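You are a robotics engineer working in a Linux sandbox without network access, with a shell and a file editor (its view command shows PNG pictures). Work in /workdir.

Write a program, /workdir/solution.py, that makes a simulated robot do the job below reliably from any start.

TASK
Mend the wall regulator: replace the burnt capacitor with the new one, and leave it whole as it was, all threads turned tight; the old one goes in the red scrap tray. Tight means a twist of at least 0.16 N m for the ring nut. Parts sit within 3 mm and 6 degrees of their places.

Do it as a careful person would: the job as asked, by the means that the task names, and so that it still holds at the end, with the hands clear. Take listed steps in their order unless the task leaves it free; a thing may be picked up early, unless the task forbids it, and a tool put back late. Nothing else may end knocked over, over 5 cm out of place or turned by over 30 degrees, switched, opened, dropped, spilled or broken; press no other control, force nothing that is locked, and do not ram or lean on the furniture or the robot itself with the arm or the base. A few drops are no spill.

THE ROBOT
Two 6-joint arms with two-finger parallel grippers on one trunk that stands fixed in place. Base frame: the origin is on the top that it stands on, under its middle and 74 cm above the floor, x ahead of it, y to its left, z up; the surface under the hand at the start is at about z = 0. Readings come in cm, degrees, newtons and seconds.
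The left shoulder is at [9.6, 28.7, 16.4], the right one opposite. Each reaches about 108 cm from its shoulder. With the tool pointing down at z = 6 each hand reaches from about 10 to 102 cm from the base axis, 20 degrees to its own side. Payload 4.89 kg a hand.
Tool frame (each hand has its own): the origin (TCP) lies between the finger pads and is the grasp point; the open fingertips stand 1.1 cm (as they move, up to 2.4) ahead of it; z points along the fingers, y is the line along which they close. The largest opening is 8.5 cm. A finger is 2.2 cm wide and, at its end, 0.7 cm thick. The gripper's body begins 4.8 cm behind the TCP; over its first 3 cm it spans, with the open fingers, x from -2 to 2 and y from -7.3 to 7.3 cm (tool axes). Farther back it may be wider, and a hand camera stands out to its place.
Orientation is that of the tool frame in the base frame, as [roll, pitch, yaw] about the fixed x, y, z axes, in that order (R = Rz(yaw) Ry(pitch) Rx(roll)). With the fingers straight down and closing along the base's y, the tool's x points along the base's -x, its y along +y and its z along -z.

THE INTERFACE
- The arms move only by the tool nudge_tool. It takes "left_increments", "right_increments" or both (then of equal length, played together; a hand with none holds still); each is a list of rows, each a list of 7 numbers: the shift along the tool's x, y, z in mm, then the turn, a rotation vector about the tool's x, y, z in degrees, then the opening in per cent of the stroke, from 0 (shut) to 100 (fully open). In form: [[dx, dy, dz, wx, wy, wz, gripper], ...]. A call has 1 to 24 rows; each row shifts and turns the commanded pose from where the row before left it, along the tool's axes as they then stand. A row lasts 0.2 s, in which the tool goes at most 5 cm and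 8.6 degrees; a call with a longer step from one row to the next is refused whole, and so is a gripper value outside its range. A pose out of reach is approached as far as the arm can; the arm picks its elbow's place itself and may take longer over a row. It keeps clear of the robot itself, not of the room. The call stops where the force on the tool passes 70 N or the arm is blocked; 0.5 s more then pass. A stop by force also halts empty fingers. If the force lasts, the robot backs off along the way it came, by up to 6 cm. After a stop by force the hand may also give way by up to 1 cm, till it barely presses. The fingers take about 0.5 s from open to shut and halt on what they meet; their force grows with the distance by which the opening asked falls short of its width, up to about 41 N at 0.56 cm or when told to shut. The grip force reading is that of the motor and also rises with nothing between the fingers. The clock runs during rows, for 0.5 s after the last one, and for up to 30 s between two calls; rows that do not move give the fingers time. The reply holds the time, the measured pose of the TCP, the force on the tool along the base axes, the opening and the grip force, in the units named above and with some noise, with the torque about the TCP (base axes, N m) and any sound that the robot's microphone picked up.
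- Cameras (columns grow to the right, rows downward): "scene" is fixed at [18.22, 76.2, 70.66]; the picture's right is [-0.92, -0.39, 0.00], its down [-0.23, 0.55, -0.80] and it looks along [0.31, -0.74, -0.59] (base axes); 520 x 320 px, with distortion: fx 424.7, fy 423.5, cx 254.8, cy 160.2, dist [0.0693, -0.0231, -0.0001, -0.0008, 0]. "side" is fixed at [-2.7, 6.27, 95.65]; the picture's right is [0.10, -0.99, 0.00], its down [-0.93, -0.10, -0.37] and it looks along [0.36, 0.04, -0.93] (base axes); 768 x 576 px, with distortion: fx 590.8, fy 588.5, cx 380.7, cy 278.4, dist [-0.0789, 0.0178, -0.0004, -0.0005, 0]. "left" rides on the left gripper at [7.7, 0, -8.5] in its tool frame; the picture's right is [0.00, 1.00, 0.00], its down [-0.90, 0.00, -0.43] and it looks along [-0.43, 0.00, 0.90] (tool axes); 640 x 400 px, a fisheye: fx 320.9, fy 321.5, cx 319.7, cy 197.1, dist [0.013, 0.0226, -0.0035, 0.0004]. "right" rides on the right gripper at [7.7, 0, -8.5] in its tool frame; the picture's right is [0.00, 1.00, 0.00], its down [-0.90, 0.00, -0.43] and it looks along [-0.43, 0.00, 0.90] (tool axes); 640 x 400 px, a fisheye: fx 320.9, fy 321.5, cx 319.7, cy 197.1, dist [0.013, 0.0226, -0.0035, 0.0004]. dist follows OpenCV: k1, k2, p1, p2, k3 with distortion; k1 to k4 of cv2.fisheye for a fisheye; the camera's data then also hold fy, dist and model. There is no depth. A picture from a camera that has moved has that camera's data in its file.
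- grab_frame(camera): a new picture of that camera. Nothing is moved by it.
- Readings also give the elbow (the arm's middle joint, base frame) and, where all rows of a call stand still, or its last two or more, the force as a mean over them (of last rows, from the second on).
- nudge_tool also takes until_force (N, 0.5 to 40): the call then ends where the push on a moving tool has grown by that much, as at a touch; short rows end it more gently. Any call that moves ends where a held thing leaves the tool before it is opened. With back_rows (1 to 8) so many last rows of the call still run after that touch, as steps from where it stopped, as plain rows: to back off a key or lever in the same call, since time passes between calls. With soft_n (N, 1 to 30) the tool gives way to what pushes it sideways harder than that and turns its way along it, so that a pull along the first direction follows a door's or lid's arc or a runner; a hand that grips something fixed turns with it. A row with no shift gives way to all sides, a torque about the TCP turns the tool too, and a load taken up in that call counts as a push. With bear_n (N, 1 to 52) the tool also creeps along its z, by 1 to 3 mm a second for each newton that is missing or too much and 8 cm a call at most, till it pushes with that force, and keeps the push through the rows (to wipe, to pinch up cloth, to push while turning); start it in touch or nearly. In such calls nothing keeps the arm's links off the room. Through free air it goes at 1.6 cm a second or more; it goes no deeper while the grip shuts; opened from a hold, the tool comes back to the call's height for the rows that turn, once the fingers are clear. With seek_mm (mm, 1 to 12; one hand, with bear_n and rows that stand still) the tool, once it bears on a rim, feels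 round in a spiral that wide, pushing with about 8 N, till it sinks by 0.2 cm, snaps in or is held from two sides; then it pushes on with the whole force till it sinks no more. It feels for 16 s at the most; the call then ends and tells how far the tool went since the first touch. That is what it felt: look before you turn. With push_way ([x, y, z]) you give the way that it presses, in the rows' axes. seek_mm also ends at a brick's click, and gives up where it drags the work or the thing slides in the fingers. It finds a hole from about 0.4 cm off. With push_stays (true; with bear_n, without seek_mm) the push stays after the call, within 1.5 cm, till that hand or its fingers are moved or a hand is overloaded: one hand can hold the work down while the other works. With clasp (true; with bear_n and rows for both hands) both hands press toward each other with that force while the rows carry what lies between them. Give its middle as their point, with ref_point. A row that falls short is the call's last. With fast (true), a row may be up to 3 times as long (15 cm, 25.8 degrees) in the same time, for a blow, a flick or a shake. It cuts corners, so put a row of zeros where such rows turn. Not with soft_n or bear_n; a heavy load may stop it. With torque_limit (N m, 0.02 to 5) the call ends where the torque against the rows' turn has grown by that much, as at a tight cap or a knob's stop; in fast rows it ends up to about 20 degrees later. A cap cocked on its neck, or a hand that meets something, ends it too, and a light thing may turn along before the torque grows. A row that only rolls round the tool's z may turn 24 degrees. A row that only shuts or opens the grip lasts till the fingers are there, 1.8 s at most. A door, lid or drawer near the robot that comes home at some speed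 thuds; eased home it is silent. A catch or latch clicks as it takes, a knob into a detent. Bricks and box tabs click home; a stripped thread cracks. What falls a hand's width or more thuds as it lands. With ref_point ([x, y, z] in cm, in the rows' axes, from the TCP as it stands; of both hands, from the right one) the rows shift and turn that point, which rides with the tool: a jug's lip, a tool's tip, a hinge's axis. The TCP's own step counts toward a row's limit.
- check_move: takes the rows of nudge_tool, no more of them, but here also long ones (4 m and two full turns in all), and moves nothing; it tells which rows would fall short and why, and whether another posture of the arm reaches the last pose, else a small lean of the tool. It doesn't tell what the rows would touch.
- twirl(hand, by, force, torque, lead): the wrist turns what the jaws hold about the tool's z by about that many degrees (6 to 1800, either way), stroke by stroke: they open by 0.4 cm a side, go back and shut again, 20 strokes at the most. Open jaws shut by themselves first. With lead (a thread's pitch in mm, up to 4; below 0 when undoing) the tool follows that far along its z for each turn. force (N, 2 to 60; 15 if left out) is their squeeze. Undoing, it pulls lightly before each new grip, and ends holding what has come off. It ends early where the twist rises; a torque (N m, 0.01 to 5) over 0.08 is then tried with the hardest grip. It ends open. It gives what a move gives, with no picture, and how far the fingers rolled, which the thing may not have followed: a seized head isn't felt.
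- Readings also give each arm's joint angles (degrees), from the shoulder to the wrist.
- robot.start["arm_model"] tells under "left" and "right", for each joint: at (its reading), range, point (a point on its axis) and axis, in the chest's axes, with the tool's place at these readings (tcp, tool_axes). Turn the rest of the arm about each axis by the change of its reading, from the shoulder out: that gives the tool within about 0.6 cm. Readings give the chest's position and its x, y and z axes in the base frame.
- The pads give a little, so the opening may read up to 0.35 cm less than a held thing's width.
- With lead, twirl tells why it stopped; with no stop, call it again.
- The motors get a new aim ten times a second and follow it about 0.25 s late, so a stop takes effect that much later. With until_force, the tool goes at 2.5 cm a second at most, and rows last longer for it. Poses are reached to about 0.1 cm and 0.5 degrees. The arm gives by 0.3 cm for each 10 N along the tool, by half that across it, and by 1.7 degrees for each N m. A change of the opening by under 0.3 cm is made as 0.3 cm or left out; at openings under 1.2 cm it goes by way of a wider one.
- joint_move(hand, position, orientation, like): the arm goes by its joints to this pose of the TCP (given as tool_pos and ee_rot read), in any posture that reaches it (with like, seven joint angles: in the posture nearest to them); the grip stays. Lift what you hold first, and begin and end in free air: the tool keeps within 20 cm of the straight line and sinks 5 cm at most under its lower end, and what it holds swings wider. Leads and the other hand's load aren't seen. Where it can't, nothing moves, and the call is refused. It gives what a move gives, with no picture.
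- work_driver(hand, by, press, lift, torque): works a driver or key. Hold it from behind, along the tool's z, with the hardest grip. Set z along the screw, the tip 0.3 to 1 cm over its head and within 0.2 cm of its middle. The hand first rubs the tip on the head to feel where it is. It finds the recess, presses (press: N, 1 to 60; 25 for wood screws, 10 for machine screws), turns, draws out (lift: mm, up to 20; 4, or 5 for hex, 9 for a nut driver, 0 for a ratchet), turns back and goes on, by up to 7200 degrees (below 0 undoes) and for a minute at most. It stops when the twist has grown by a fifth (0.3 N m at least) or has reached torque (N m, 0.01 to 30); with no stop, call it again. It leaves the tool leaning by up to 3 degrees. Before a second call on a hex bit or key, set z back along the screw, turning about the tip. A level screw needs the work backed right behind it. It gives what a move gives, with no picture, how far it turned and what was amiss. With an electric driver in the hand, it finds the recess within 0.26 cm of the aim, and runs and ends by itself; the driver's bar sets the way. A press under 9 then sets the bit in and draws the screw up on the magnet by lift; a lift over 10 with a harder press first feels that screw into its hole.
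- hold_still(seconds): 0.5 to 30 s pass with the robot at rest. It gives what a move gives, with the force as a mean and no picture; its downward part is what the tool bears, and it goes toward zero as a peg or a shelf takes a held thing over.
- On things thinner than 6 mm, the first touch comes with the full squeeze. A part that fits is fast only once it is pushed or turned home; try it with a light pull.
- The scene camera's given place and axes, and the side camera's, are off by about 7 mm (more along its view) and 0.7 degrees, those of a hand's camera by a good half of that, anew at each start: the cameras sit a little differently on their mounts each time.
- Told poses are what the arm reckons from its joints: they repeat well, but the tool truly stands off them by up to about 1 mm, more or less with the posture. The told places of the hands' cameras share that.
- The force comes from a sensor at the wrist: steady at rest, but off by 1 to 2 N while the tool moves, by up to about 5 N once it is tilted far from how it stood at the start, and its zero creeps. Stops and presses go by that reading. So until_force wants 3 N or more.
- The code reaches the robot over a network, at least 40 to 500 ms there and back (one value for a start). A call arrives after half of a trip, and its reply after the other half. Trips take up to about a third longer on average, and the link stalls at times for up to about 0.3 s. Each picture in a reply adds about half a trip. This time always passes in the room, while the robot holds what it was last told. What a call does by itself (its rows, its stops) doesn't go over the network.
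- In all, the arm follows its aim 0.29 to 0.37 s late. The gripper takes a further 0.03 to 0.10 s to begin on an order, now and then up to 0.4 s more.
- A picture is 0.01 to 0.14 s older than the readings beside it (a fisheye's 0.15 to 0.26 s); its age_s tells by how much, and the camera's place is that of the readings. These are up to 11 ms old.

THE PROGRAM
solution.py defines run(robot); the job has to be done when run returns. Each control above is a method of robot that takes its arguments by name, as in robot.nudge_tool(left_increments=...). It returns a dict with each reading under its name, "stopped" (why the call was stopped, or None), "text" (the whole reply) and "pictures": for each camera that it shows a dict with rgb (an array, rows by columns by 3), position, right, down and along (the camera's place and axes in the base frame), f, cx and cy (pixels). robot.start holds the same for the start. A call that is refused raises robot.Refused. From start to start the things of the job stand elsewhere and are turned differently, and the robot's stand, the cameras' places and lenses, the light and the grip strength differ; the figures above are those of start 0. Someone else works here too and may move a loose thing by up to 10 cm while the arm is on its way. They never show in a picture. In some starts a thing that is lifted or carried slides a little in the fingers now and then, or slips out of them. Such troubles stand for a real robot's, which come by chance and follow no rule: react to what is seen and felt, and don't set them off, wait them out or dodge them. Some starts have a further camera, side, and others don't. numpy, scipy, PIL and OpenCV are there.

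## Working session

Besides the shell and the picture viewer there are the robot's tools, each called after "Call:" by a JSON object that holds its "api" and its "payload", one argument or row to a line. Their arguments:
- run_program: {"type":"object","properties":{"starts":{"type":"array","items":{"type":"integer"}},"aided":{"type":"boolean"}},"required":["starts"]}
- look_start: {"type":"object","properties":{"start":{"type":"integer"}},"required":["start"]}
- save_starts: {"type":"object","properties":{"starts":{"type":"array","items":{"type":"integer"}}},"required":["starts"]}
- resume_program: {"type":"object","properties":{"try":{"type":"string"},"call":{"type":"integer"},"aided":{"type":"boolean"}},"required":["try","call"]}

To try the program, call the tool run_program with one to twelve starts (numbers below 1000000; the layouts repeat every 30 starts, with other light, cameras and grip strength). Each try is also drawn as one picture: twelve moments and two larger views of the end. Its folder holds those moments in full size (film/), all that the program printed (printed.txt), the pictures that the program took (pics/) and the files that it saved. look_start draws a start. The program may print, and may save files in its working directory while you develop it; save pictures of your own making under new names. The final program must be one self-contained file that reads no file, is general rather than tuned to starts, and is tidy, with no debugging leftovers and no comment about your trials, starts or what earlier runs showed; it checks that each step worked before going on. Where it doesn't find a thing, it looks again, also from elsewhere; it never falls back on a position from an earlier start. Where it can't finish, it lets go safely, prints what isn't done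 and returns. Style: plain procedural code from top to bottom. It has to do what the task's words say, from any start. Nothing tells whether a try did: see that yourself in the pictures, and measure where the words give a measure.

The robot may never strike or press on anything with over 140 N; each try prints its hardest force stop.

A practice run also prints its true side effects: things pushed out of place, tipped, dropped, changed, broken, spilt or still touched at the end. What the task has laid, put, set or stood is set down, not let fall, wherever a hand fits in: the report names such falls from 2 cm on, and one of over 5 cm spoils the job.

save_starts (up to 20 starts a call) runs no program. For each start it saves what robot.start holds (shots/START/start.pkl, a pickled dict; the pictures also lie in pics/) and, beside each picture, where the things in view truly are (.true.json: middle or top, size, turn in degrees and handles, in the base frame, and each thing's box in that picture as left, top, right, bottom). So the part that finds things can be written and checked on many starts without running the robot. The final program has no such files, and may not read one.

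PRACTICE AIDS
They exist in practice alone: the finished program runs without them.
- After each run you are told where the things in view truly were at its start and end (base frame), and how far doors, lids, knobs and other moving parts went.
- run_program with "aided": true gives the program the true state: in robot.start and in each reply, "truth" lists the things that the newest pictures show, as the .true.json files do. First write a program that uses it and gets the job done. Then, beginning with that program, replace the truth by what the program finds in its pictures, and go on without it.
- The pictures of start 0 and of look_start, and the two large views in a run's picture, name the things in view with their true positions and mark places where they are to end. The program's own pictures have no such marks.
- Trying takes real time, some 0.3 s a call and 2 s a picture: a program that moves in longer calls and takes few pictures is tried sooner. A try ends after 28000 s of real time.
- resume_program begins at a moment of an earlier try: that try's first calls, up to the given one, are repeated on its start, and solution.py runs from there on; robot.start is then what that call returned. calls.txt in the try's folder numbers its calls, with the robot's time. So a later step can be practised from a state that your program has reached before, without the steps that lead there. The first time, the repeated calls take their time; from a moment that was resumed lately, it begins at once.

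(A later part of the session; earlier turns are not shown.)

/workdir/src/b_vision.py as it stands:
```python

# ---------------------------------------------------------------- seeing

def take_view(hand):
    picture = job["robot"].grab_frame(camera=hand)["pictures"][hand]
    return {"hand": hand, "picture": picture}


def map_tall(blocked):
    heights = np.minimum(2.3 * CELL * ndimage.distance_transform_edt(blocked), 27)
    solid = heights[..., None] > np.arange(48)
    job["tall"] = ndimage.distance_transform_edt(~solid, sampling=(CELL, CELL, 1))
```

View /workdir/v/a.png

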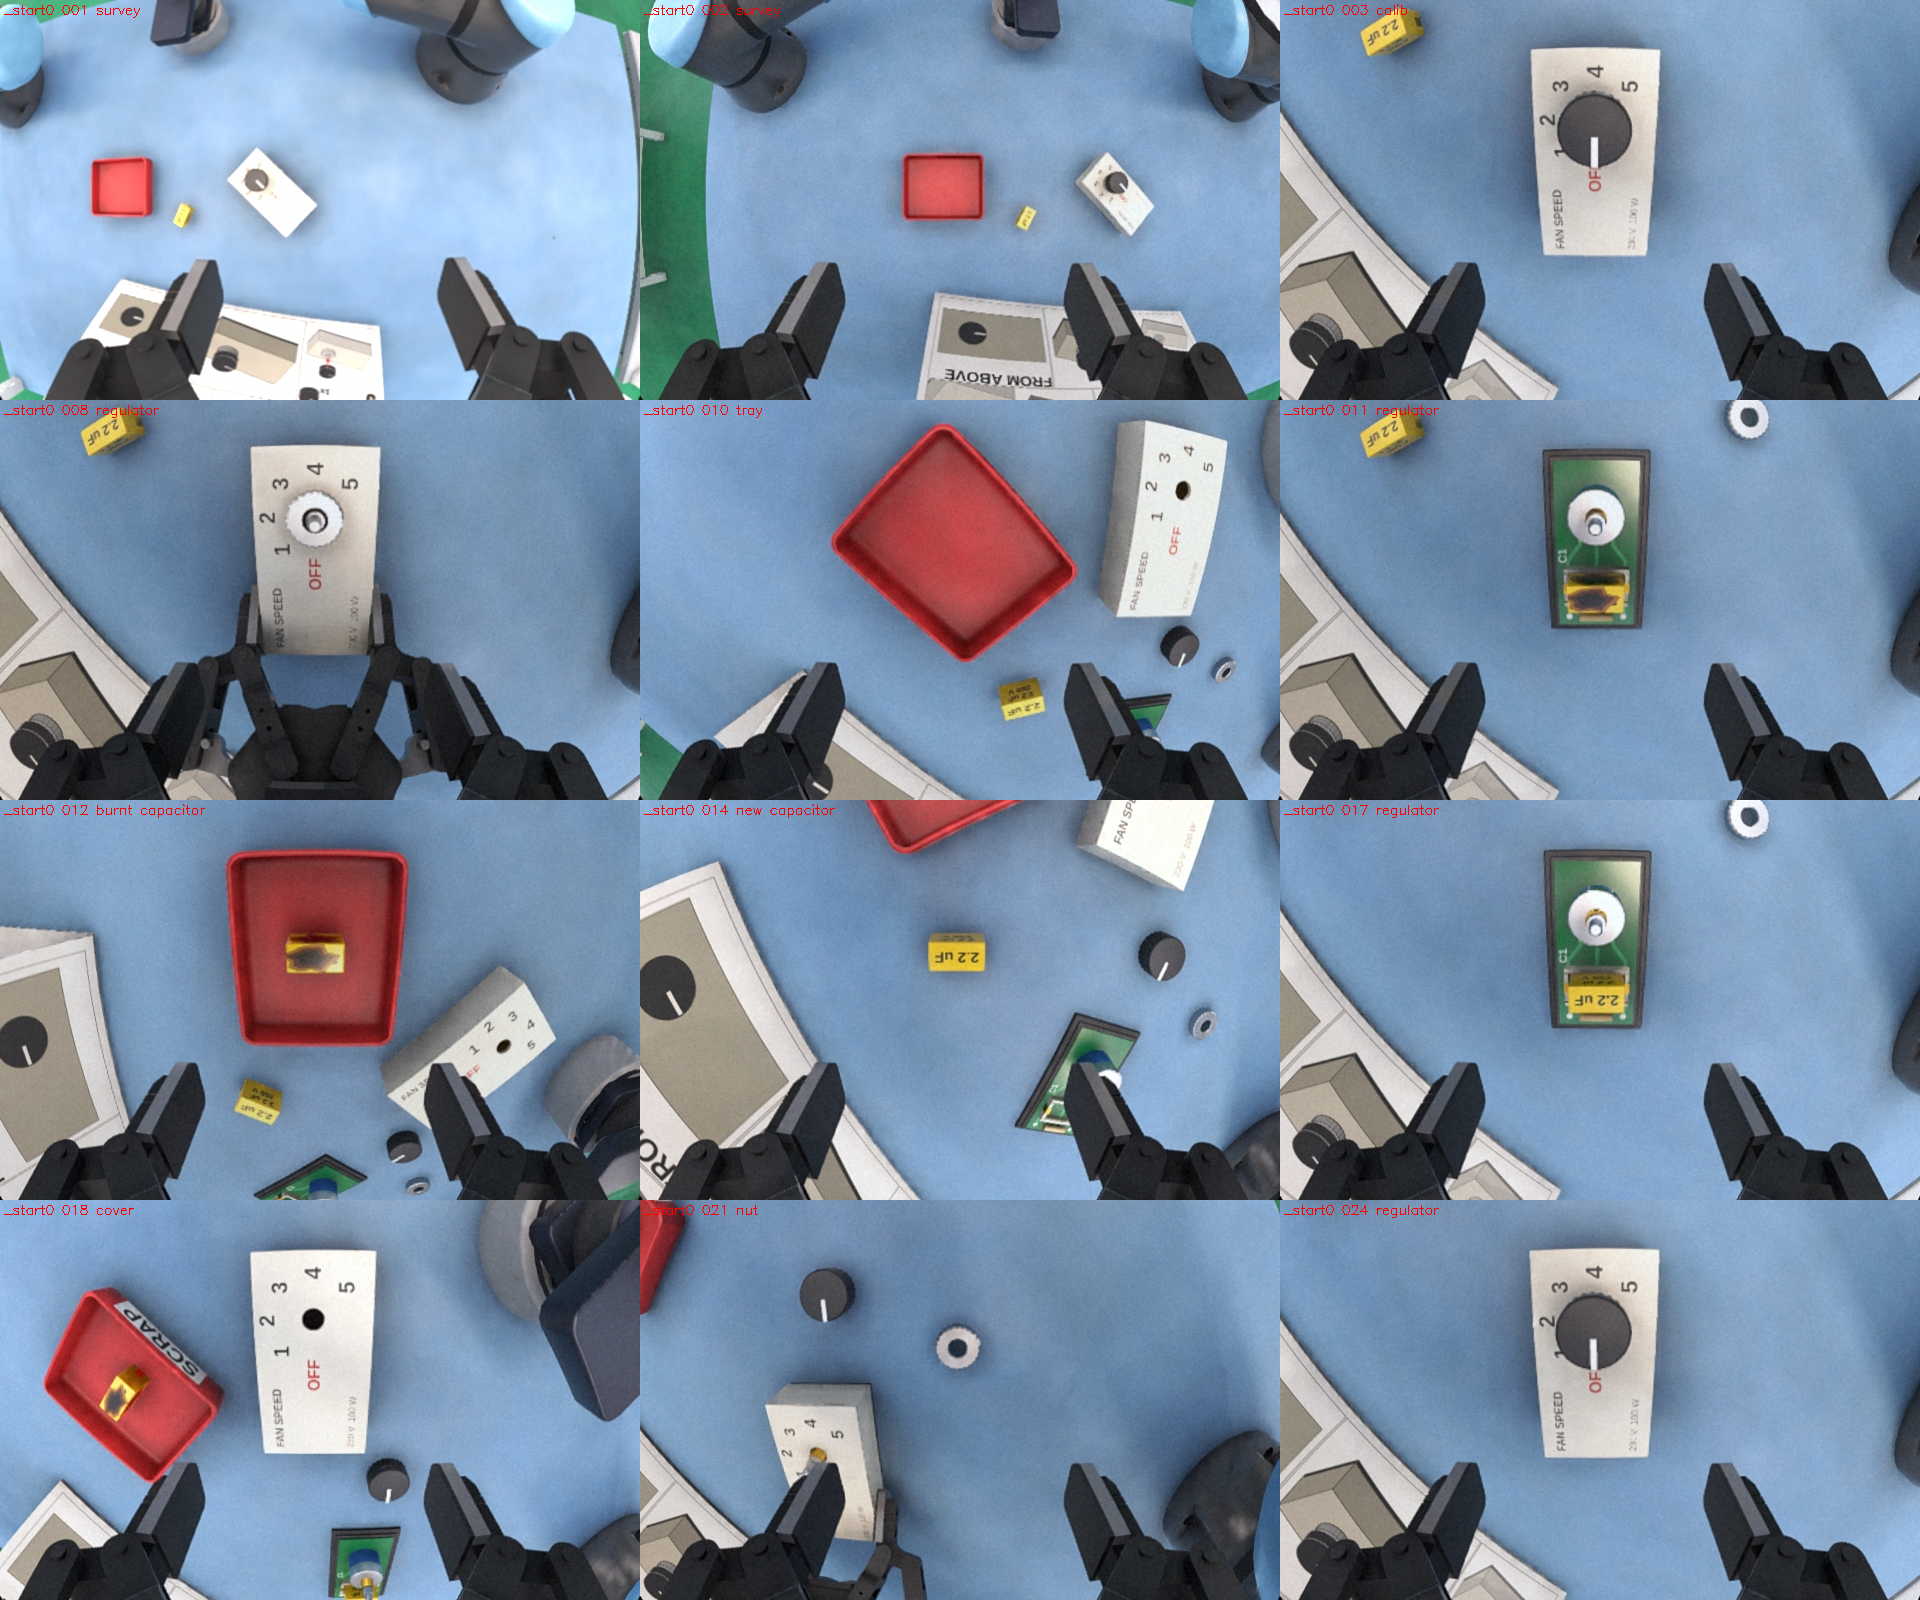

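```bash
cd /workdir && cat src/a_head.py src/b_vision.py src/c_plan.py src/d_steps.py src/h_truth.py src/h_log.py > solution.py; python3 dry.py 12 16 1 19 27 29 | cut -c1-260
```

```text
12 cpu 3 sim 483 pics 24 least 2.8  r:regul(180,0) >[29,2,-90] r:knob(0,20) >[36,-6,270] r:nut(84,0) >[20,0,270] r:cover(0,0) >[38,-17,270] r:burnt(0,0) >[22,-12,97] r:new c(0,0) r:cover(0,0) r:nut(0,0) r:knob(0,0) r:regul(0,0) >[28,3,-68] 
16 cpu 3 sim 477 pics 24 least 2.2  r:regul(0,0) >[29,14,-105] r:knob(0,20) >[23,4,255] r:nut(84,0) >[18,12,255] r:cover(0,0) >[36,0,255] r:burnt(0,0) >[14,-4,366] r:new c(90,0) r:cover(0,0) r:nut(0,0) r:knob(0,0) r:regul(0,0) >[29,14,-100] 
1 cpu 4 sim 491 pics 24 least 1.0  r:regul(0,0) >[17,-2,-105] r:knob(0,20) >[20,-14,300] r:nut(84,0) >[12,-12,255] r:cover(0,0) >[29,-12,255] r:burnt(0,0) >[35,13,103] r:new c(180,0) r:cover(0,0) r:nut(0,0) r:knob(330,0) r:regul(0,0) >[13,0,-7] 
19 cpu 3 sim 448 pics 22 least 0.9  r:knob(0,20) >[23,7,245] r:nut(84,0) >[18,13,245] r:cover(0,0) >[18,-2,245] r:burnt(0,0) >[26,-14,92] r:new c(90,0) r:cover(0,0) r:nut(0,0) r:knob(0,0) 
27 cpu 3 sim 477 pics 24 least 1.1  r:regul(180,0) >[26,7,-105] r:knob(0,20) >[24,-5,255] r:nut(84,0) >[34,1,255] r:cover(0,0) >[12,12,255] r:burnt(0,0) >[13,-4,351] r:new c(90,0) r:cover(0,0) r:nut(0,0) r:knob(0,0) r:regul(0,0) >[26,8,-93] 
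29 cpu 2 sim 441 pics 22 least 3.0  r:knob(0,20) >[28,-12,277] r:nut(84,0) >[36,-6,277] r:cover(0,0) >[35,-17,277] r:burnt(0,0) >[13,-14,5] r:new c(270,0) r:cover(0,0) r:nut(0,0) r:knob(0,0) 
```

Call:
{"api": "run_program", "payload": {
  "starts": [12,16,1,27,29],
  "aided": true
}}

```text
start 12: the program ran to its end; ended at 556 s after 270 calls; force stops 0; side effects: none; picture: runs/022_start12/film.png
truly, at the start (base frame, cm): regulator base middle [28.2, 3.3, 2.8], turned -68.0 degrees; new capacitor middle [30.8, -12.7, 1.1], turned -71.0 degrees; regulator cover middle [28.2, 3.3, 1.9], turned -68.0 degrees; ring nut middle [29.0, 1.2, 3.9], turned -68.0 degrees; speed knob middle [29.0, 1.2, 5.4], turned -68.0 degrees; red scrap tray top [21.8, -11.5, 0.4], turned 97.0 degrees; regulator leaflet middle [56.8, 5.4, 13.3], turned -85.0 degrees
truly, at the end (base frame, cm): regulator base middle [28.2, 3.3, 2.8], turned -68.0 degrees; new capacitor middle [27.4, 5.3, 1.9], turned -67.0 degrees; regulator cover middle [28.2, 3.3, 1.9], turned -67.0 degrees; ring nut middle [29.1, 1.3, 3.9], turned 54.0 degrees; speed knob middle [29.1, 1.3, 5.4], turned -69.0 degrees; burnt capacitor middle [21.8, -11.5, 1.5], turned 97.0 degrees; red scrap tray top [21.8, -11.5, 0.4], turned 97.0 degrees
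n row 12 (right hand): the force on the tool changed by as much as was asked; the 
      t522 r set_jaws<let_go<seat n1 [29.05, -0.11, 7.41, 268.9, -0.1] F [-0.8, -0.3, 0.9] Tz 0.02 w 4.0 0.1  
      t523 r glide<let_go<seat n2 [29.06, -0.09, 10.47, 268.9, -0.1] F [-0.8, -0.6, -0.4] Tz -0.01 w 4.0 0.0  
      t526 r glide<view_from<look n5 [29.13, 4.63, 10.46, 268.9, -0.1] F [-0.4, -1.9, 0.0] Tz 0.03 w 8.51 0.1  
   seen 23 regulator [ 29.1   2.    0.  -91. ] 0
      t527 r set_jaws<press<check_seated n1 [29.13, 4.63, 10.46, 268.9, -0.0] F [-0.1, -1.6, 0.0] Tz 0.02 w 0.0 31.6  
      t529 r glide<travel<press n3 [29.08, -0.15, 10.48, 268.9, 0.1] F [-0.2, -0.1, 0.8] Tz 0.0 w 0.0 31.5  
      t531 r feel_down<press<check_seated n9 [29.09, -0.22, 8.64, 268.9, -0.0] F [-0.1, -0.8, 1.8] Tz 0.02 w 0.0 31.7 STOP stopped in row 8 (right hand): the force on the tool changed by as much as was asked; the  
      t534 r press<check_seated<push_knob_on n8 [29.13, -0.17, 8.48, 268.9, -0.0] F [-8.6, -10.0, 51.1] Tz 0.05 w 0.0 29.8  ['heard: snap']
      t535 r glide<press<check_seated n3 [29.0, -0.24, 10.72, 268.9, -0.0] F [-1.0, -0.7, 0.1] Tz 0.0 w 0.0 31.4  
done: push the knob on
      t537 r glide<view_from<look n4 [29.13, 4.5, 10.51, 268.9, 0.1] F [-0.6, -2.0, 0.2] Tz 0.01 w 8.51 0.1  
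   seen 24 regulator [ 29.1   2.1   0.  -91. ] 0
      t538 r glide<travel<close_on n1 [29.07, 2.07, 10.5, 268.9, 0.2] F [-0.5, -0.4, 0.6] Tz 0.0 w 7.92 0.0  
      t542 r feel_down<close_on<take n8 [29.1, 2.08, 3.48, 268.9, 0.1] F [-0.1, 0.2, 1.0] Tz 0.04 w 7.92 0.1  
      t544 r set_jaws<close_on<take n1 [29.08, 2.07, 3.5, 268.9, 0.1] F [0.0, -0.1, 0.9] Tz 0.01 w 5.92 40.1  
      t546 r glide<carry<set_down n3 [29.06, 2.04, 6.74, 268.9, 0.1] F [-1.0, -0.3, -2.4] Tz 0.0 w 5.92 39.5  
      t547 r glide<carry<set_down n4 [28.21, 3.29, 4.44, 291.9, 0.1] F [-0.2, -1.1, -1.1] Tz 0.01 w 5.92 40.1  
      t549 r feel_down<set_down<bring n7 [28.21, 3.32, 3.53, 291.8, 0.1] F [-0.8, -0.4, -1.1] Tz 0.03 w 5.92 39.6 STOP stopped in row 6 (right hand): the force on the tool changed by as much as was asked; the  
      t550 r set_jaws<let_go<set_down n1 [28.21, 3.33, 3.54, 292.3, 0.1] F [-1.0, -0.7, 0.9] Tz 0.04 w 7.49 0.1  
      t552 r glide<let_go<set_down n4 [28.2, 3.32, 10.48, 292.3, 0.1] F [-0.3, -0.5, -0.1] Tz -0.01 w 7.49 0.0  
done: put the regulator back
      t556 r glide<rest<run n16 [46.2, -28.34, 46.06, 180.4, -0.0] F [-0.7, -0.8, 0.3] Tz -0.02 w 7.49 0.1  
real seconds 651 cpu 4

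start 16: the program ran to its end; ended at 550 s after 263 calls; force stops 0; side effects: none; picture: runs/022_start16/film.png
truly, at the start (base frame, cm): regulator base middle [28.7, 14.0, 2.8], turned -100.0 degrees; new capacitor middle [30.5, 3.8, 1.1], turned 170.0 degrees; regulator cover middle [28.7, 14.0, 1.9], turned -100.0 degrees; ring nut middle [28.3, 11.8, 3.9], turned -100.0 degrees; speed knob middle [28.3, 11.8, 5.4], turned -100.0 degrees; red scrap tray top [13.5, -3.8, 0.4], turned 96.0 degrees; regulator leaflet middle [53.1, 22.8, 13.3], turned -92.0 degrees; scrap tray middle [13.5, -3.8, 1.3], turned 96.0 degrees
truly, at the end (base frame, cm): regulator base middle [28.7, 14.0, 2.8], turned -101.0 degrees; new capacitor middle [29.1, 16.1, 1.9], turned -101.0 degrees; regulator cover middle [28.7, 14.0, 1.9], turned -100.0 degrees; ring nut middle [28.3, 11.8, 3.9], turned 0.0 degrees; speed knob middle [28.3, 11.8, 5.4], turned -101.0 degrees; burnt capacitor middle [13.5, -3.8, 1.5], turned 6.0 degrees; red scrap tray top [13.5, -3.8, 0.4], turned 96.0 degrees; regulator leaflet middle [53.1, 22.8, 13.3], turned -92.0 degrees
(right hand): the force on the tool changed by as much as was asked; the 
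      t515 r set_jaws<let_go<seat n1 [28.28, 12.38, 7.38, 254.0, -0.0] F [0.4, 0.1, -0.1] Tz 0.0 w 4.0 0.0  
      t517 r glide<let_go<seat n2 [28.3, 12.39, 10.48, 254.0, -0.0] F [0.2, -0.3, -0.5] Tz -0.03 w 4.0 0.1  
      t519 r glide<view_from<look n5 [29.54, 16.85, 10.47, 254.0, -0.1] F [0.5, -0.9, 0.4] Tz -0.01 w 8.52 0.1  
   seen 23 regulator [  28.9   14.5    0.  -106. ] 0
      t521 r set_jaws<press<check_seated n1 [29.52, 16.9, 10.47, 254.0, -0.0] F [0.5, -1.2, 0.1] Tz -0.02 w 0.0 22.2  
      t522 r glide<travel<press n3 [28.26, 12.39, 10.43, 254.0, 0.1] F [0.4, 0.3, 0.2] Tz 0.0 w 0.0 21.9  
      t525 r feel_down<press<check_seated n9 [28.28, 12.45, 8.63, 254.0, -0.0] F [-0.6, -0.1, 1.3] Tz 0.0 w 0.0 30.0 STOP stopped in row 8 (right hand): the force on the tool changed by as much as was asked; the  
      t527 r press<check_seated<push_knob_on n8 [28.36, 12.43, 8.51, 254.0, 0.1] F [-7.9, -11.9, 51.0] Tz 0.01 w 0.0 29.9  ['heard: snap']
      t529 r glide<press<check_seated n3 [28.28, 12.33, 10.51, 254.0, -0.1] F [0.1, -0.1, -0.1] Tz -0.03 w 0.0 22.0  
done: push the knob on
      t531 r glide<view_from<look n4 [29.54, 16.95, 10.49, 254.0, -0.0] F [0.5, -0.2, -0.3] Tz -0.01 w 8.52 0.1  
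   seen 24 regulator [  28.9   14.6    0.  -106. ] 0
      t533 r glide<travel<close_on n2 [28.91, 14.61, 10.49, 254.0, 0.1] F [-0.3, 0.1, 0.0] Tz -0.01 w 7.92 0.1  
      t537 r feel_down<close_on<take n8 [28.9, 14.67, 3.45, 254.0, -0.0] F [0.7, 0.4, 0.3] Tz 0.0 w 7.92 0.1  
      t539 r set_jaws<close_on<take n1 [28.9, 14.67, 3.5, 254.0, -0.0] F [0.7, -0.3, 2.7] Tz 0.0 w 5.88 39.7  
      t541 r glide<carry<set_down n1 [28.92, 14.63, 4.47, 254.0, 0.2] F [-0.4, -0.2, 0.0] Tz -0.02 w 5.88 40.0  
      t542 r glide<carry<set_down n1 [28.69, 14.01, 4.47, 259.8, 0.2] F [0.5, 0.8, -0.2] Tz 0.0 w 5.88 39.8  
      t543 r feel_down<set_down<bring n7 [28.69, 14.01, 4.47, 259.8, 0.2] F [0.6, 0.4, 0.7] Tz -0.01 w 5.88 39.7 STOP stopped in row 3 (right hand): the force on the tool changed by as much as was asked; the  
      t544 r set_jaws<let_go<set_down n1 [28.69, 14.01, 4.46, 259.8, 0.1] F [0.6, 0.2, -0.1] Tz 0.0 w 7.48 0.0  
      t546 r glide<let_go<set_down n4 [28.7, 14.01, 10.48, 259.8, -0.1] F [0.3, 0.2, -0.3] Tz -0.02 w 7.48 0.0  
done: put the regulator back
      t550 r glide<rest<run n14 [46.13, -28.44, 46.04, 180.0, -0.2] F [0.1, -0.3, 0.1] Tz -0.02 w 7.48 0.0  
real seconds 637 cpu 4

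start 1: the program ran to its end; ended at 723 s after 338 calls; force stops 0; side effects: none; picture: runs/022_start1/film.png
truly, at the start (base frame, cm): regulator base middle [13.2, -0.1, 2.8], turned -7.0 degrees; new capacitor middle [32.5, -3.2, 1.1], turned 91.0 degrees; regulator cover middle [13.2, -0.1, 1.9], turned -7.0 degrees; ring nut middle [15.4, -0.4, 3.9], turned -7.0 degrees; speed knob middle [15.4, -0.4, 5.4], turned -7.0 degrees; red scrap tray top [35.3, 13.1, 0.4], turned 103.0 degrees; regulator leaflet middle [56.4, 18.3, 13.3], turned -78.0 degrees; scrap tray middle [35.3, 13.1, 1.3], turned 103.0 degrees
truly, at the end (base frame, cm): regulator base middle [13.1, -0.1, 2.8], turned -7.0 degrees; new capacitor middle [11.0, 0.2, 1.9], turned -7.0 degrees; regulator cover middle [13.2, -0.1, 1.9], turned -7.0 degrees; ring nut middle [15.3, -0.4, 3.9], turned 67.0 degrees; speed knob middle [15.3, -0.4, 5.4], turned -8.0 degrees; burnt capacitor middle [35.4, 13.2, 1.5], turned 103.0 degrees; red scrap tray top [35.3, 13.1, 0.4], turned 103.0 degrees; regulator leaflet middle [56.4, 18.3, 13.3], turned -78.0 degrees
and): the force on the tool changed by as much as was asked; the 
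      t681 r set_jaws<let_go<seat n1 [16.33, -3.96, 7.43, 224.2, 0.1] F [-0.9, 0.4, -0.1] Tz 0.02 w 3.99 0.0  
      t682 r glide<let_go<seat n2 [16.3, -4.03, 10.46, 224.2, -0.0] F [-0.8, 1.0, -0.6] Tz -0.01 w 3.99 0.0  
      t685 r glide<view_from<look n7 [17.6, 0.44, 10.45, 253.6, 0.0] F [-1.0, 0.4, -0.6] Tz 0.01 w 8.52 0.1  
   seen 27 regulator [  16.9   -1.9    0.  -106. ] 0
      t688 r set_jaws<press<check_seated n1 [17.6, 0.44, 10.44, 253.6, 0.0] F [-1.1, 0.4, -0.4] Tz 0.01 w 0.0 34.9  
      t689 r glide<travel<press n3 [16.32, -4.02, 10.49, 253.6, 0.1] F [-0.7, 0.7, 0.3] Tz -0.02 w 0.0 34.7  
      t692 r feel_down<press<check_seated n9 [16.31, -4.03, 8.64, 253.6, 0.1] F [-0.8, 1.0, 1.0] Tz 0.01 w 0.0 34.6 STOP stopped in row 8 (right hand): the force on the tool changed by as much as was asked; the  
      t694 r press<check_seated<push_knob_on n8 [16.35, -4.01, 8.49, 253.6, 0.1] F [-8.4, -10.7, 53.0] Tz 0.02 w 0.0 32.9  ['heard: snap']
      t696 r glide<press<check_seated n3 [16.25, -4.07, 10.8, 253.6, -0.0] F [-0.9, 0.9, -0.4] Tz -0.01 w 0.0 34.7  
done: push the knob on
      t698 r glide<view_from<look n4 [17.63, 0.59, 10.48, 254.1, -0.2] F [-0.9, 0.3, -0.3] Tz 0.0 w 8.52 0.1  
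   seen 28 regulator [  16.9   -1.8    0.  -106. ] 0
      t701 r glide<travel<close_on n2 [16.91, -1.74, 10.52, 254.1, -0.1] F [-1.0, 1.1, 0.2] Tz 0.0 w 7.92 0.1  
      t705 r feel_down<close_on<take n8 [16.89, -1.84, 3.46, 254.1, -0.2] F [-1.2, 0.6, 0.0] Tz 0.01 w 7.92 0.1  
      t707 r set_jaws<close_on<take n1 [16.89, -1.84, 3.51, 254.1, -0.1] F [-1.2, -0.1, 3.0] Tz 0.0 w 5.88 42.5  
      t708 r glide<carry<set_down n1 [16.89, -1.87, 4.38, 254.1, -0.1] F [-1.0, 0.6, -2.8] Tz -0.01 w 5.88 42.6  
      t712 r glide<carry<set_down n13 [13.17, -0.12, 4.37, 352.9, -0.2] F [-0.4, 0.6, -2.0] Tz 0.0 w 5.88 42.4  
      t714 r feel_down<set_down<bring n7 [13.16, -0.09, 3.54, 352.9, -0.2] F [-1.0, 0.9, -2.0] Tz 0.0 w 5.88 42.0 STOP stopped in row 6 (right hand): the force on the tool changed by as much as was asked; the  
      t715 r set_jaws<let_go<set_down n1 [13.16, -0.08, 3.55, 352.9, -0.2] F [-1.0, 0.8, -0.1] Tz 0.0 w 7.47 0.1  
      t717 r glide<let_go<set_down n4 [13.18, -0.09, 10.48, 352.9, -0.2] F [-0.6, 1.0, -0.5] Tz 0.0 w 7.47 0.0  
done: put the regulator back
      t723 r glide<rest<run n23 [46.14, -28.53, 45.98, 179.9, -0.2] F [-0.7, 1.3, -0.3] Tz 0.01 w 7.47 0.0  
real seconds 905 cpu 5

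start 27: the program ran to its end; ended at 623 s after 288 calls; force stops 0; side effects: none; picture: runs/022_start27/film.png
truly, at the start (base frame, cm): regulator base middle [25.5, 8.5, 2.8], turned -93.0 degrees; new capacitor middle [33.3, -5.6, 1.1], turned 100.0 degrees; regulator cover middle [25.5, 8.5, 1.9], turned -93.0 degrees; ring nut middle [25.3, 6.3, 3.9], turned -93.0 degrees; speed knob middle [25.3, 6.3, 5.4], turned -93.0 degrees; red scrap tray top [13.1, -3.8, 0.4], turned 81.0 degrees; regulator leaflet middle [54.0, 5.9, 13.3], turned -91.0 degrees
truly, at the end (base frame, cm): regulator base middle [25.5, 8.5, 2.8], turned -93.0 degrees; new capacitor middle [25.6, 10.7, 1.9], turned -93.0 degrees; regulator cover middle [25.6, 8.5, 2.0], turned -93.0 degrees; ring nut middle [25.4, 6.3, 3.9], turned -63.0 degrees; speed knob middle [25.4, 6.3, 5.4], turned -94.0 degrees; burnt capacitor middle [13.2, -3.8, 1.5], turned -9.0 degrees; red scrap tray top [13.1, -3.8, 0.4], turned 81.0 degrees; regulator leaflet middle [54.3, 6.1, 13.3], turned -92.0 degrees
w 12 (right hand): the force on the tool changed by as much as was asked; the 
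      t587 r set_jaws<let_go<seat n1 [25.69, 4.79, 7.38, 255.1, 0.1] F [0.5, -0.5, -0.1] Tz 0.0 w 3.96 0.1  
      t588 r glide<let_go<seat n2 [25.66, 4.77, 10.51, 255.1, 0.2] F [0.0, -0.4, -0.6] Tz -0.01 w 3.96 0.1  
      t590 r glide<view_from<look n4 [26.97, 9.32, 10.46, 255.1, -0.1] F [0.0, -0.4, -0.2] Tz 0.0 w 8.52 0.1  
   seen 27 regulator [  26.3    6.9    0.  -105. ] 0
      t593 r set_jaws<press<check_seated n1 [26.97, 9.31, 10.46, 255.1, -0.1] F [-0.1, -0.7, -0.1] Tz 0.0 w 0.0 39.0  
      t594 r glide<travel<press n3 [25.75, 4.76, 10.47, 255.1, 0.1] F [0.1, 0.0, 0.2] Tz 0.0 w 0.0 39.9  
      t597 r feel_down<press<check_seated n9 [25.74, 4.79, 8.66, 255.1, -0.1] F [0.4, -0.4, 1.2] Tz 0.01 w 0.0 38.8 STOP stopped in row 8 (right hand): the force on the tool changed by as much as was asked; the  
      t599 r press<check_seated<push_knob_on n8 [25.78, 4.8, 8.51, 255.1, -0.1] F [-7.7, -11.8, 51.4] Tz 0.02 w 0.0 39.1  ['heard: snap']
      t601 r glide<press<check_seated n3 [25.68, 4.8, 10.71, 255.1, -0.1] F [0.0, -0.7, -0.6] Tz -0.04 w 0.0 40.0  
done: push the knob on
      t603 r glide<view_from<look n4 [27.0, 9.29, 10.4, 255.1, 0.2] F [0.1, -0.8, -0.2] Tz 0.0 w 8.52 0.0  
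   seen 28 regulator [  26.3    7.     0.  -105. ] 0
      t606 r glide<travel<close_on n2 [26.27, 6.94, 10.51, 255.1, -0.0] F [0.2, -0.3, -0.1] Tz 0.0 w 7.92 0.0  
      t609 r feel_down<close_on<take n8 [26.29, 6.93, 3.47, 255.1, -0.1] F [-0.3, -0.1, 0.2] Tz 0.01 w 7.92 0.0  
      t611 r set_jaws<close_on<take n1 [26.29, 6.94, 3.51, 255.1, -0.0] F [-0.2, -1.1, 3.0] Tz 0.01 w 5.88 48.1  
      t612 r glide<carry<set_down n1 [26.27, 6.92, 4.42, 255.1, -0.0] F [0.2, -0.7, -2.5] Tz 0.0 w 5.88 48.5  
      t614 r glide<carry<set_down n2 [25.51, 8.47, 4.44, 266.8, -0.1] F [0.4, -0.5, -2.0] Tz 0.01 w 5.88 48.5  
      t616 r feel_down<set_down<bring n7 [25.55, 8.51, 3.51, 266.8, -0.1] F [-0.5, -0.5, -2.0] Tz 0.0 w 5.88 48.4 STOP stopped in row 6 (right hand): the force on the tool changed by as much as was asked; the  
      t617 r set_jaws<let_go<set_down n1 [25.55, 8.52, 3.53, 266.8, -0.1] F [-0.5, -0.4, -0.1] Tz 0.01 w 7.48 0.0  
      t619 r glide<let_go<set_down n4 [25.49, 8.48, 10.51, 266.8, 0.0] F [0.3, 0.0, -0.5] Tz -0.01 w 7.48 0.0  
done: put the regulator back
      t623 r glide<rest<run n13 [46.15, -28.62, 45.83, 180.2, -0.3] F [0.3, -0.2, -0.5] Tz 0.01 w 7.48 0.1  
real seconds 703 cpu 4

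start 29: the program ran to its end; ended at 595 s after 265 calls; force stops 0; side effects: none; picture: runs/022_start29/film.png
truly, at the start (base frame, cm): regulator base middle [27.4, -1.1, 2.8], turned -83.0 degrees; new capacitor middle [33.3, 12.3, 1.1], turned 40.0 degrees; regulator cover middle [27.4, -1.1, 1.9], turned -83.0 degrees; ring nut middle [27.7, -3.3, 3.9], turned -83.0 degrees; speed knob middle [27.7, -3.3, 5.4], turned -83.0 degrees; red scrap tray top [13.1, -13.9, 0.4], turned 5.0 degrees; regulator leaflet middle [53.8, 14.2, 13.3], turned -84.0 degrees
truly, at the end (base frame, cm): regulator base middle [27.6, -1.4, 2.8], turned -84.0 degrees; new capacitor middle [27.4, 0.8, 1.9], turned -84.0 degrees; regulator cover middle [27.6, -1.4, 2.0], turned -84.0 degrees; ring nut middle [27.9, -3.6, 4.0], turned -108.0 degrees; speed knob middle [27.4, -12.3, 0.8], turned -83.0 degrees; burnt capacitor middle [13.2, -13.9, 1.5], turned 5.0 degrees; red scrap tray top [13.1, -13.9, 0.4], turned 5.0 degrees; regulator leaflet middle [53.8, 14.2, 13.3], turned -84.0 degrees
528 l set_jaws<let_go<recover n1 [27.33, 2.38, 2.72, 95.96, 38.2] F [-2.1, -2.5, -2.0] Tz 0.21 w 7.48 0.0  
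      t530 l glide<let_go<recover n4 [27.33, 2.41, 10.51, 95.96, 38.2] F [-1.8, -2.2, -2.5] Tz 0.16 w 7.48 0.0  
      t537 l glide<rest<make_way_for n25 [46.09, 28.57, 45.95, 179.9, 0.1] F [-0.1, -0.3, -0.2] Tz -0.02 w 7.48 0.0  
      t542 r glide<view_from<look n13 [27.42, 1.22, 10.51, 275.8, -0.3] F [0.6, 0.0, 0.3] Tz -0.01 w 8.47 0.1  
   seen 27 regulator [ 27.7  -1.3   0.  -84. ] 0
      t546 r glide<rest<make_way_for n12 [45.99, -28.65, 46.0, 180.2, -0.0] F [0.3, -0.6, -0.1] Tz -0.01 w 8.47 0.0  
      t549 l glide<travel<close_on n12 [27.21, 2.38, 10.54, 96.0, 37.8] F [-1.8, -2.1, -1.8] Tz 0.16 w 7.48 0.0  
      t554 l feel_down<close_on<steady n8 [27.22, 2.32, 2.71, 95.98, 37.9] F [-1.8, -2.4, -1.6] Tz 0.19 w 7.48 0.1  
      t556 l set_jaws<close_on<steady n1 [27.22, 2.34, 2.71, 95.98, 38.0] F [-2.0, -2.3, -1.5] Tz 0.18 w 5.89 46.5  
      t560 r glide<view_from<look n14 [27.43, 1.21, 10.48, 275.9, -0.0] F [0.5, -0.2, 0.3] Tz 0.0 w 8.47 0.1  
   seen 28 regulator [ 27.7  -1.4   0.  -84. ] 0
      t564 r glide<travel<close_on n12 [27.96, -3.56, 10.45, 359.8, 0.1] F [0.3, 0.2, 0.0] Tz -0.01 w 3.8 0.0  
      t567 r feel_down<close_on<tighten_nut n5 [27.94, -3.58, 6.23, 360.3, 0.1] F [0.6, 0.0, 0.2] Tz 0.01 w 3.8 0.1  
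      t569 r set_jaws<close_on<tighten_nut n1 [27.94, -3.59, 6.23, 360.3, 0.1] F [0.5, -0.2, 0.3] Tz 0.01 w 2.61 47.1  
      t571 r wind<tighten_nut<run n7 [27.94, -3.58, 6.23, 192.2, 0.1] F [0.8, -0.2, 0.4] Tz 0.01 w 2.61 46.8  
      t575 r regrip_nut<tighten_nut<run n10 [27.92, -3.58, 6.96, 359.8, 0.1] F [-0.7, -0.5, 4.2] Tz -0.04 w 0.61 45.2  
tighten the ring nut: the fingers lost the nut
not done: tighten the ring nut; push the knob on; put the regulator back
      t577 l set_jaws<let_go<run n1 [27.22, 2.34, 2.71, 96.04, 37.9] F [-1.9, -2.4, -2.1] Tz 0.21 w 7.48 0.1  
      t578 l glide<let_go<run n4 [27.14, 2.37, 10.53, 96.04, 38.0] F [-2.0, -2.1, -2.6] Tz 0.17 w 7.48 0.0  
      t580 r set_jaws<let_go<run n1 [27.89, -3.58, 6.89, 359.7, 0.2] F [0.2, 0.3, -0.2] Tz 0.01 w 2.2 0.0  
      t582 r glide<let_go<run n2 [27.91, -3.57, 10.47, 359.7, 0.2] F [0.3, -0.1, -0.4] Tz -0.01 w 2.2 0.2  
      t589 l glide<rest<run n25 [46.06, 28.62, 45.94, 179.8, -0.0] F [0.2, -0.5, 0.1] Tz -0.02 w 7.48 0.0  
      t595 r glide<rest<run n24 [46.03, -28.51, 46.06, 180.1, 0.1] F [0.2, 0.2, 0.2] Tz -0.01 w 2.2 0.1  
real seconds 639 cpu 3
```

```bash
cd /workdir && cat > lg.sh <<'EOF'
#!/bin/bash
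# lg.sh run [from_t to_t]: compact log
f=runs/$1/printed.txt
sed -e 's/STOP stopped in row \([0-9]*\) ([a-z]* hand): \(.\{0,28\}\).*/STOP \1 \2/' -e 's/^ *//' $f | awk -v a=${2:-0} -v b=${3:-99999} '/^t[0-9]/{t=substr($1,2)+0} (t>=a&&t<=b){print}' | cut -c1-220
EOF
chmod +x lg.sh; for s in 12 16 1 27 29; do echo "== $s"; ./lg.sh 022_start$s | grep -B1 -E "^[a-z][a-z ]*: |insert<|went since" | grep -v -E "^--|^done|let_go|glide<carry|rest<"; done
```

```text
== 12
seen 1 new capacitor [ 30.8 -12.7   0.  -71. ] 0
seen 13 burnt capacitor [ 21.8 -11.5   0.4  97. ] 0
t273 r feel_down<insert<seat_new_capacitor n16 [28.89, 4.47, 4.82, 270.1, 0.1] F [-0.2, -0.2, 0.5] Tz 0.02 w 3.01 39.7 STOP 14 the force on the tool change
t291 r insert<seat_new_capacitor<run n3 [28.91, 4.47, 4.31, 269.9, 0.1] F [1.8, 1.2, 7.8] Tz 0.0 w 3.01 40.7  ['the right tool went since the first touch: [0.01, -0.01, 0.0]']
t304 r glide<press<check_seated n3 [28.89, 4.46, 9.73, 269.9, -0.2] F [-0.1, 0.2, -0.2] Tz 0.01 w 0.0 31.8  
t325 r feel_down<insert<put_cover_on n17 [28.93, 2.19, 4.17, 270.3, -0.1] F [0.0, -0.1, 1.6] Tz 0.03 w 5.89 39.9 STOP 15 the force on the tool change
t342 r insert<put_cover_on<run n3 [28.95, 2.14, 4.16, 269.5, -0.1] F [-1.0, 3.2, 8.2] Tz -0.04 w 5.89 39.9  ['the right tool went since the first touch: [0.04, -0.06, -0.01]']
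t356 r glide<press<check_seated n3 [28.82, 3.16, 9.99, 270.0, -0.1] F [-0.4, -0.2, -0.2] Tz 0.0 w 0.0 32.2  
t391 r feel_down<insert<tighten_nut n12 [29.02, -0.11, 7.12, 353.9, -0.2] F [0.6, 0.3, 0.4] Tz 0.05 w 2.56 39.7 STOP 12 the force on the tool change
t521 r feel_down<insert<push_knob_on n12 [29.06, -0.11, 7.41, 268.9, -0.1] F [-0.6, -0.1, 1.6] Tz 0.02 w 3.01 39.3 STOP 12 the force on the tool change
t535 r glide<press<check_seated n3 [29.0, -0.24, 10.72, 268.9, -0.0] F [-1.0, -0.7, 0.1] Tz 0.0 w 0.0 31.4  
== 16
seen 1 new capacitor [ 30.5   3.8   0.  170. ] 0
seen 13 burnt capacitor [13.5 -3.8  0.4  6. ] 0
t281 r feel_down<insert<seat_new_capacitor n15 [29.56, 16.59, 4.79, 345.2, -0.0] F [0.7, -0.1, 0.3] Tz 0.0 w 1.6 40.3 STOP 14 the force on the tool change
t299 r insert<seat_new_capacitor<run n3 [29.55, 16.55, 4.31, 345.6, -0.1] F [2.8, 1.7, 6.9] Tz -0.04 w 1.6 39.9  ['the right tool went since the first touch: [-0.01, -0.07, 0.01]']
t313 r glide<press<check_seated n3 [29.55, 16.53, 9.66, 345.2, 0.0] F [0.3, -0.4, -0.6] Tz -0.01 w 0.0 31.9  
t337 r feel_down<insert<put_cover_on n17 [29.03, 14.52, 3.88, 255.0, -0.0] F [0.5, -0.3, 1.0] Tz 0.02 w 5.88 39.5 STOP 17 the force on the tool change
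t351 r glide<press<check_seated n3 [29.24, 15.48, 9.82, 255.0, -0.0] F [0.6, 0.1, -0.4] Tz -0.02 w 0.0 29.5  
t390 r feel_down<insert<tighten_nut n12 [28.41, 12.35, 6.99, 338.8, -0.0] F [0.7, -0.7, 0.8] Tz 0.04 w 2.56 39.4 STOP 12 the force on the tool change
t514 r feel_down<insert<push_knob_on n12 [28.29, 12.39, 7.39, 254.0, -0.0] F [0.5, 0.2, 0.9] Tz 0.0 w 3.0 40.0 STOP 12 the force on the tool change
t529 r glide<press<check_seated n3 [28.28, 12.33, 10.51, 254.0, -0.1] F [0.1, -0.1, -0.1] Tz -0.03 w 0.0 22.0  
== 1
seen 1 new capacitor [32.5 -3.2  0.  91. ] 0
seen 13 burnt capacitor [ 35.4  13.2   0.4 103. ] 0
t306 r feel_down<insert<seat_new_capacitor n16 [17.52, 0.14, 4.81, 75.0, 0.3] F [-0.9, 0.2, 0.4] Tz 0.01 w 3.0 43.0 STOP 13 the force on the tool change
t309 r insert<seat_new_capacitor<run n3 [17.56, 0.12, 4.26, 75.0, 0.3] F [-1.1, 0.4, 1.1] Tz 0.01 w 3.0 42.7 STOP 3 it sank and bears again, or 
t323 r glide<press<check_seated n3 [17.55, 0.04, 9.9, 75.0, 0.1] F [-1.0, 0.0, -0.7] Tz -0.01 w 0.0 34.5  
t353 r feel_down<insert<put_cover_on n17 [17.13, -1.88, 3.88, 255.0, 0.0] F [-0.7, 0.6, 0.3] Tz 0.02 w 5.88 42.3 STOP 17 the force on the tool change
t367 r glide<press<check_seated n3 [17.33, -1.01, 10.01, 255.0, 0.0] F [-0.9, 0.4, -1.1] Tz 0.0 w 0.0 32.9  
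t408 r feel_down<insert<tighten_nut n12 [16.46, -4.08, 7.07, 338.8, 0.2] F [-0.6, 0.9, 0.5] Tz 0.01 w 2.61 43.1 STOP 12 the force on the tool change
tighten the ring nut: the nut takes a twist of only 0.17 N m
tighten the ring nut: the nut takes a twist of only 0.06 N m
t680 r feel_down<insert<push_knob_on n12 [16.33, -3.95, 7.43, 224.2, 0.1] F [-0.8, 0.3, 0.5] Tz 0.02 w 3.0 42.9 STOP 12 the force on the tool change
t696 r glide<press<check_seated n3 [16.25, -4.07, 10.8, 253.6, -0.0] F [-0.9, 0.9, -0.4] Tz -0.01 w 0.0 34.7  
== 27
seen 1 new capacitor [ 33.3  -5.6   0.  100. ] 0
seen 13 burnt capacitor [13.2 -3.8  0.4 -9. ] 0
t288 r feel_down<insert<seat_new_capacitor n15 [26.65, 9.0, 4.53, 345.7, -0.1] F [0.3, -0.3, 0.7] Tz 0.0 w 1.6 49.2 STOP 15 the force on the tool change
t306 r insert<seat_new_capacitor<run n3 [26.61, 9.01, 4.52, 345.8, -0.0] F [1.7, 0.6, 9.6] Tz -0.01 w 1.6 48.7  ['the right tool went since the first touch: [-0.04, 0.01, 0.0]']
t320 r glide<press<check_seated n3 [26.57, 8.99, 9.78, 345.8, -0.0] F [0.4, -0.3, -0.4] Tz -0.02 w 0.0 39.6  
t344 r feel_down<insert<put_cover_on n17 [26.16, 6.97, 4.09, 255.9, -0.2] F [0.0, -0.8, -0.3] Tz 0.01 w 5.88 48.1 STOP 17 the force on the tool change
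t362 r insert<put_cover_on<run n3 [26.17, 6.92, 3.9, 255.6, -0.0] F [0.9, 0.2, 7.6] Tz 0.19 w 5.88 48.3  ['the right tool went since the first touch: [0.01, -0.06, -0.01]']
t376 r glide<press<check_seated n3 [26.3, 7.87, 9.92, 256.0, -0.0] F [0.0, -0.6, -0.1] Tz -0.02 w 0.0 40.0  
t407 r set_jaws<close_on<take n1 [33.63, 0.98, 2.62, 247.9, -0.1] F [-0.1, -0.4, 0.0] Tz 0.02 w 0.0 39.4  
tighten the ring nut: the fingers did not close on the nut
t462 r feel_down<insert<tighten_nut n12 [25.76, 4.77, 7.08, 339.9, 0.1] F [0.1, -0.7, 0.6] Tz 0.01 w 2.59 47.8 STOP 12 the force on the tool change
t585 r feel_down<insert<push_knob_on n12 [25.69, 4.79, 7.39, 255.1, 0.1] F [0.5, -0.6, 0.5] Tz -0.02 w 3.0 48.9 STOP 12 the force on the tool change
t601 r glide<press<check_seated n3 [25.68, 4.8, 10.71, 255.1, -0.1] F [0.0, -0.7, -0.6] Tz -0.04 w 0.0 40.0  
== 29
seen 1 new capacitor [33.3 12.3  0.  40. ] 0
seen 12 burnt capacitor [ 13.2 -13.9   0.4   5. ] 0
seat the new capacitor: the new capacitor slipped out of the right hand
t309 r feel_down<insert<seat_new_capacitor n15 [27.27, 0.96, 4.32, 186.2, -0.2] F [0.5, 0.0, 0.9] Tz 0.01 w 1.59 46.4 STOP 15 the force on the tool change
t324 r glide<press<check_seated n3 [27.22, 0.93, 9.66, 186.2, 0.2] F [0.3, 0.3, -0.2] Tz -0.01 w 0.0 38.3  
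t354 r feel_down<insert<put_cover_on n17 [27.5, -1.15, 3.84, 276.0, 0.0] F [0.7, 0.0, 0.9] Tz 0.01 w 5.89 46.2 STOP 17 the force on the tool change
t370 r glide<press<check_seated n3 [27.42, -0.22, 9.95, 276.0, 0.1] F [0.0, -0.4, -0.7] Tz -0.01 w 0.0 37.5  
tighten the ring nut: the nut slipped out of the right hand
t464 r feel_down<insert<tighten_nut n12 [27.98, -3.49, 6.69, 359.8, -0.0] F [0.2, 0.2, 0.2] Tz 0.01 w 2.55 45.6  
t471 r regrip_nut<tighten_nut<run n10 [27.96, -3.49, 6.98, 359.8, 0.1] F [0.4, 0.4, 1.5] Tz 0.01 w 0.61 45.0  
tighten the ring nut: the fingers lost the nut
t523 r regrip_nut<tighten_nut<run n11 [27.91, -3.46, 6.97, 360.0, -0.0] F [0.5, -0.2, 1.7] Tz -0.01 w 0.61 45.0  
tighten the ring nut: the fingers lost the nut
t575 r regrip_nut<tighten_nut<run n10 [27.92, -3.58, 6.96, 359.8, 0.1] F [-0.7, -0.5, 4.2] Tz -0.04 w 0.61 45.2  
tighten the ring nut: the fingers lost the nut
not done: tighten the ring nut; push the knob on; put the regulator back
```

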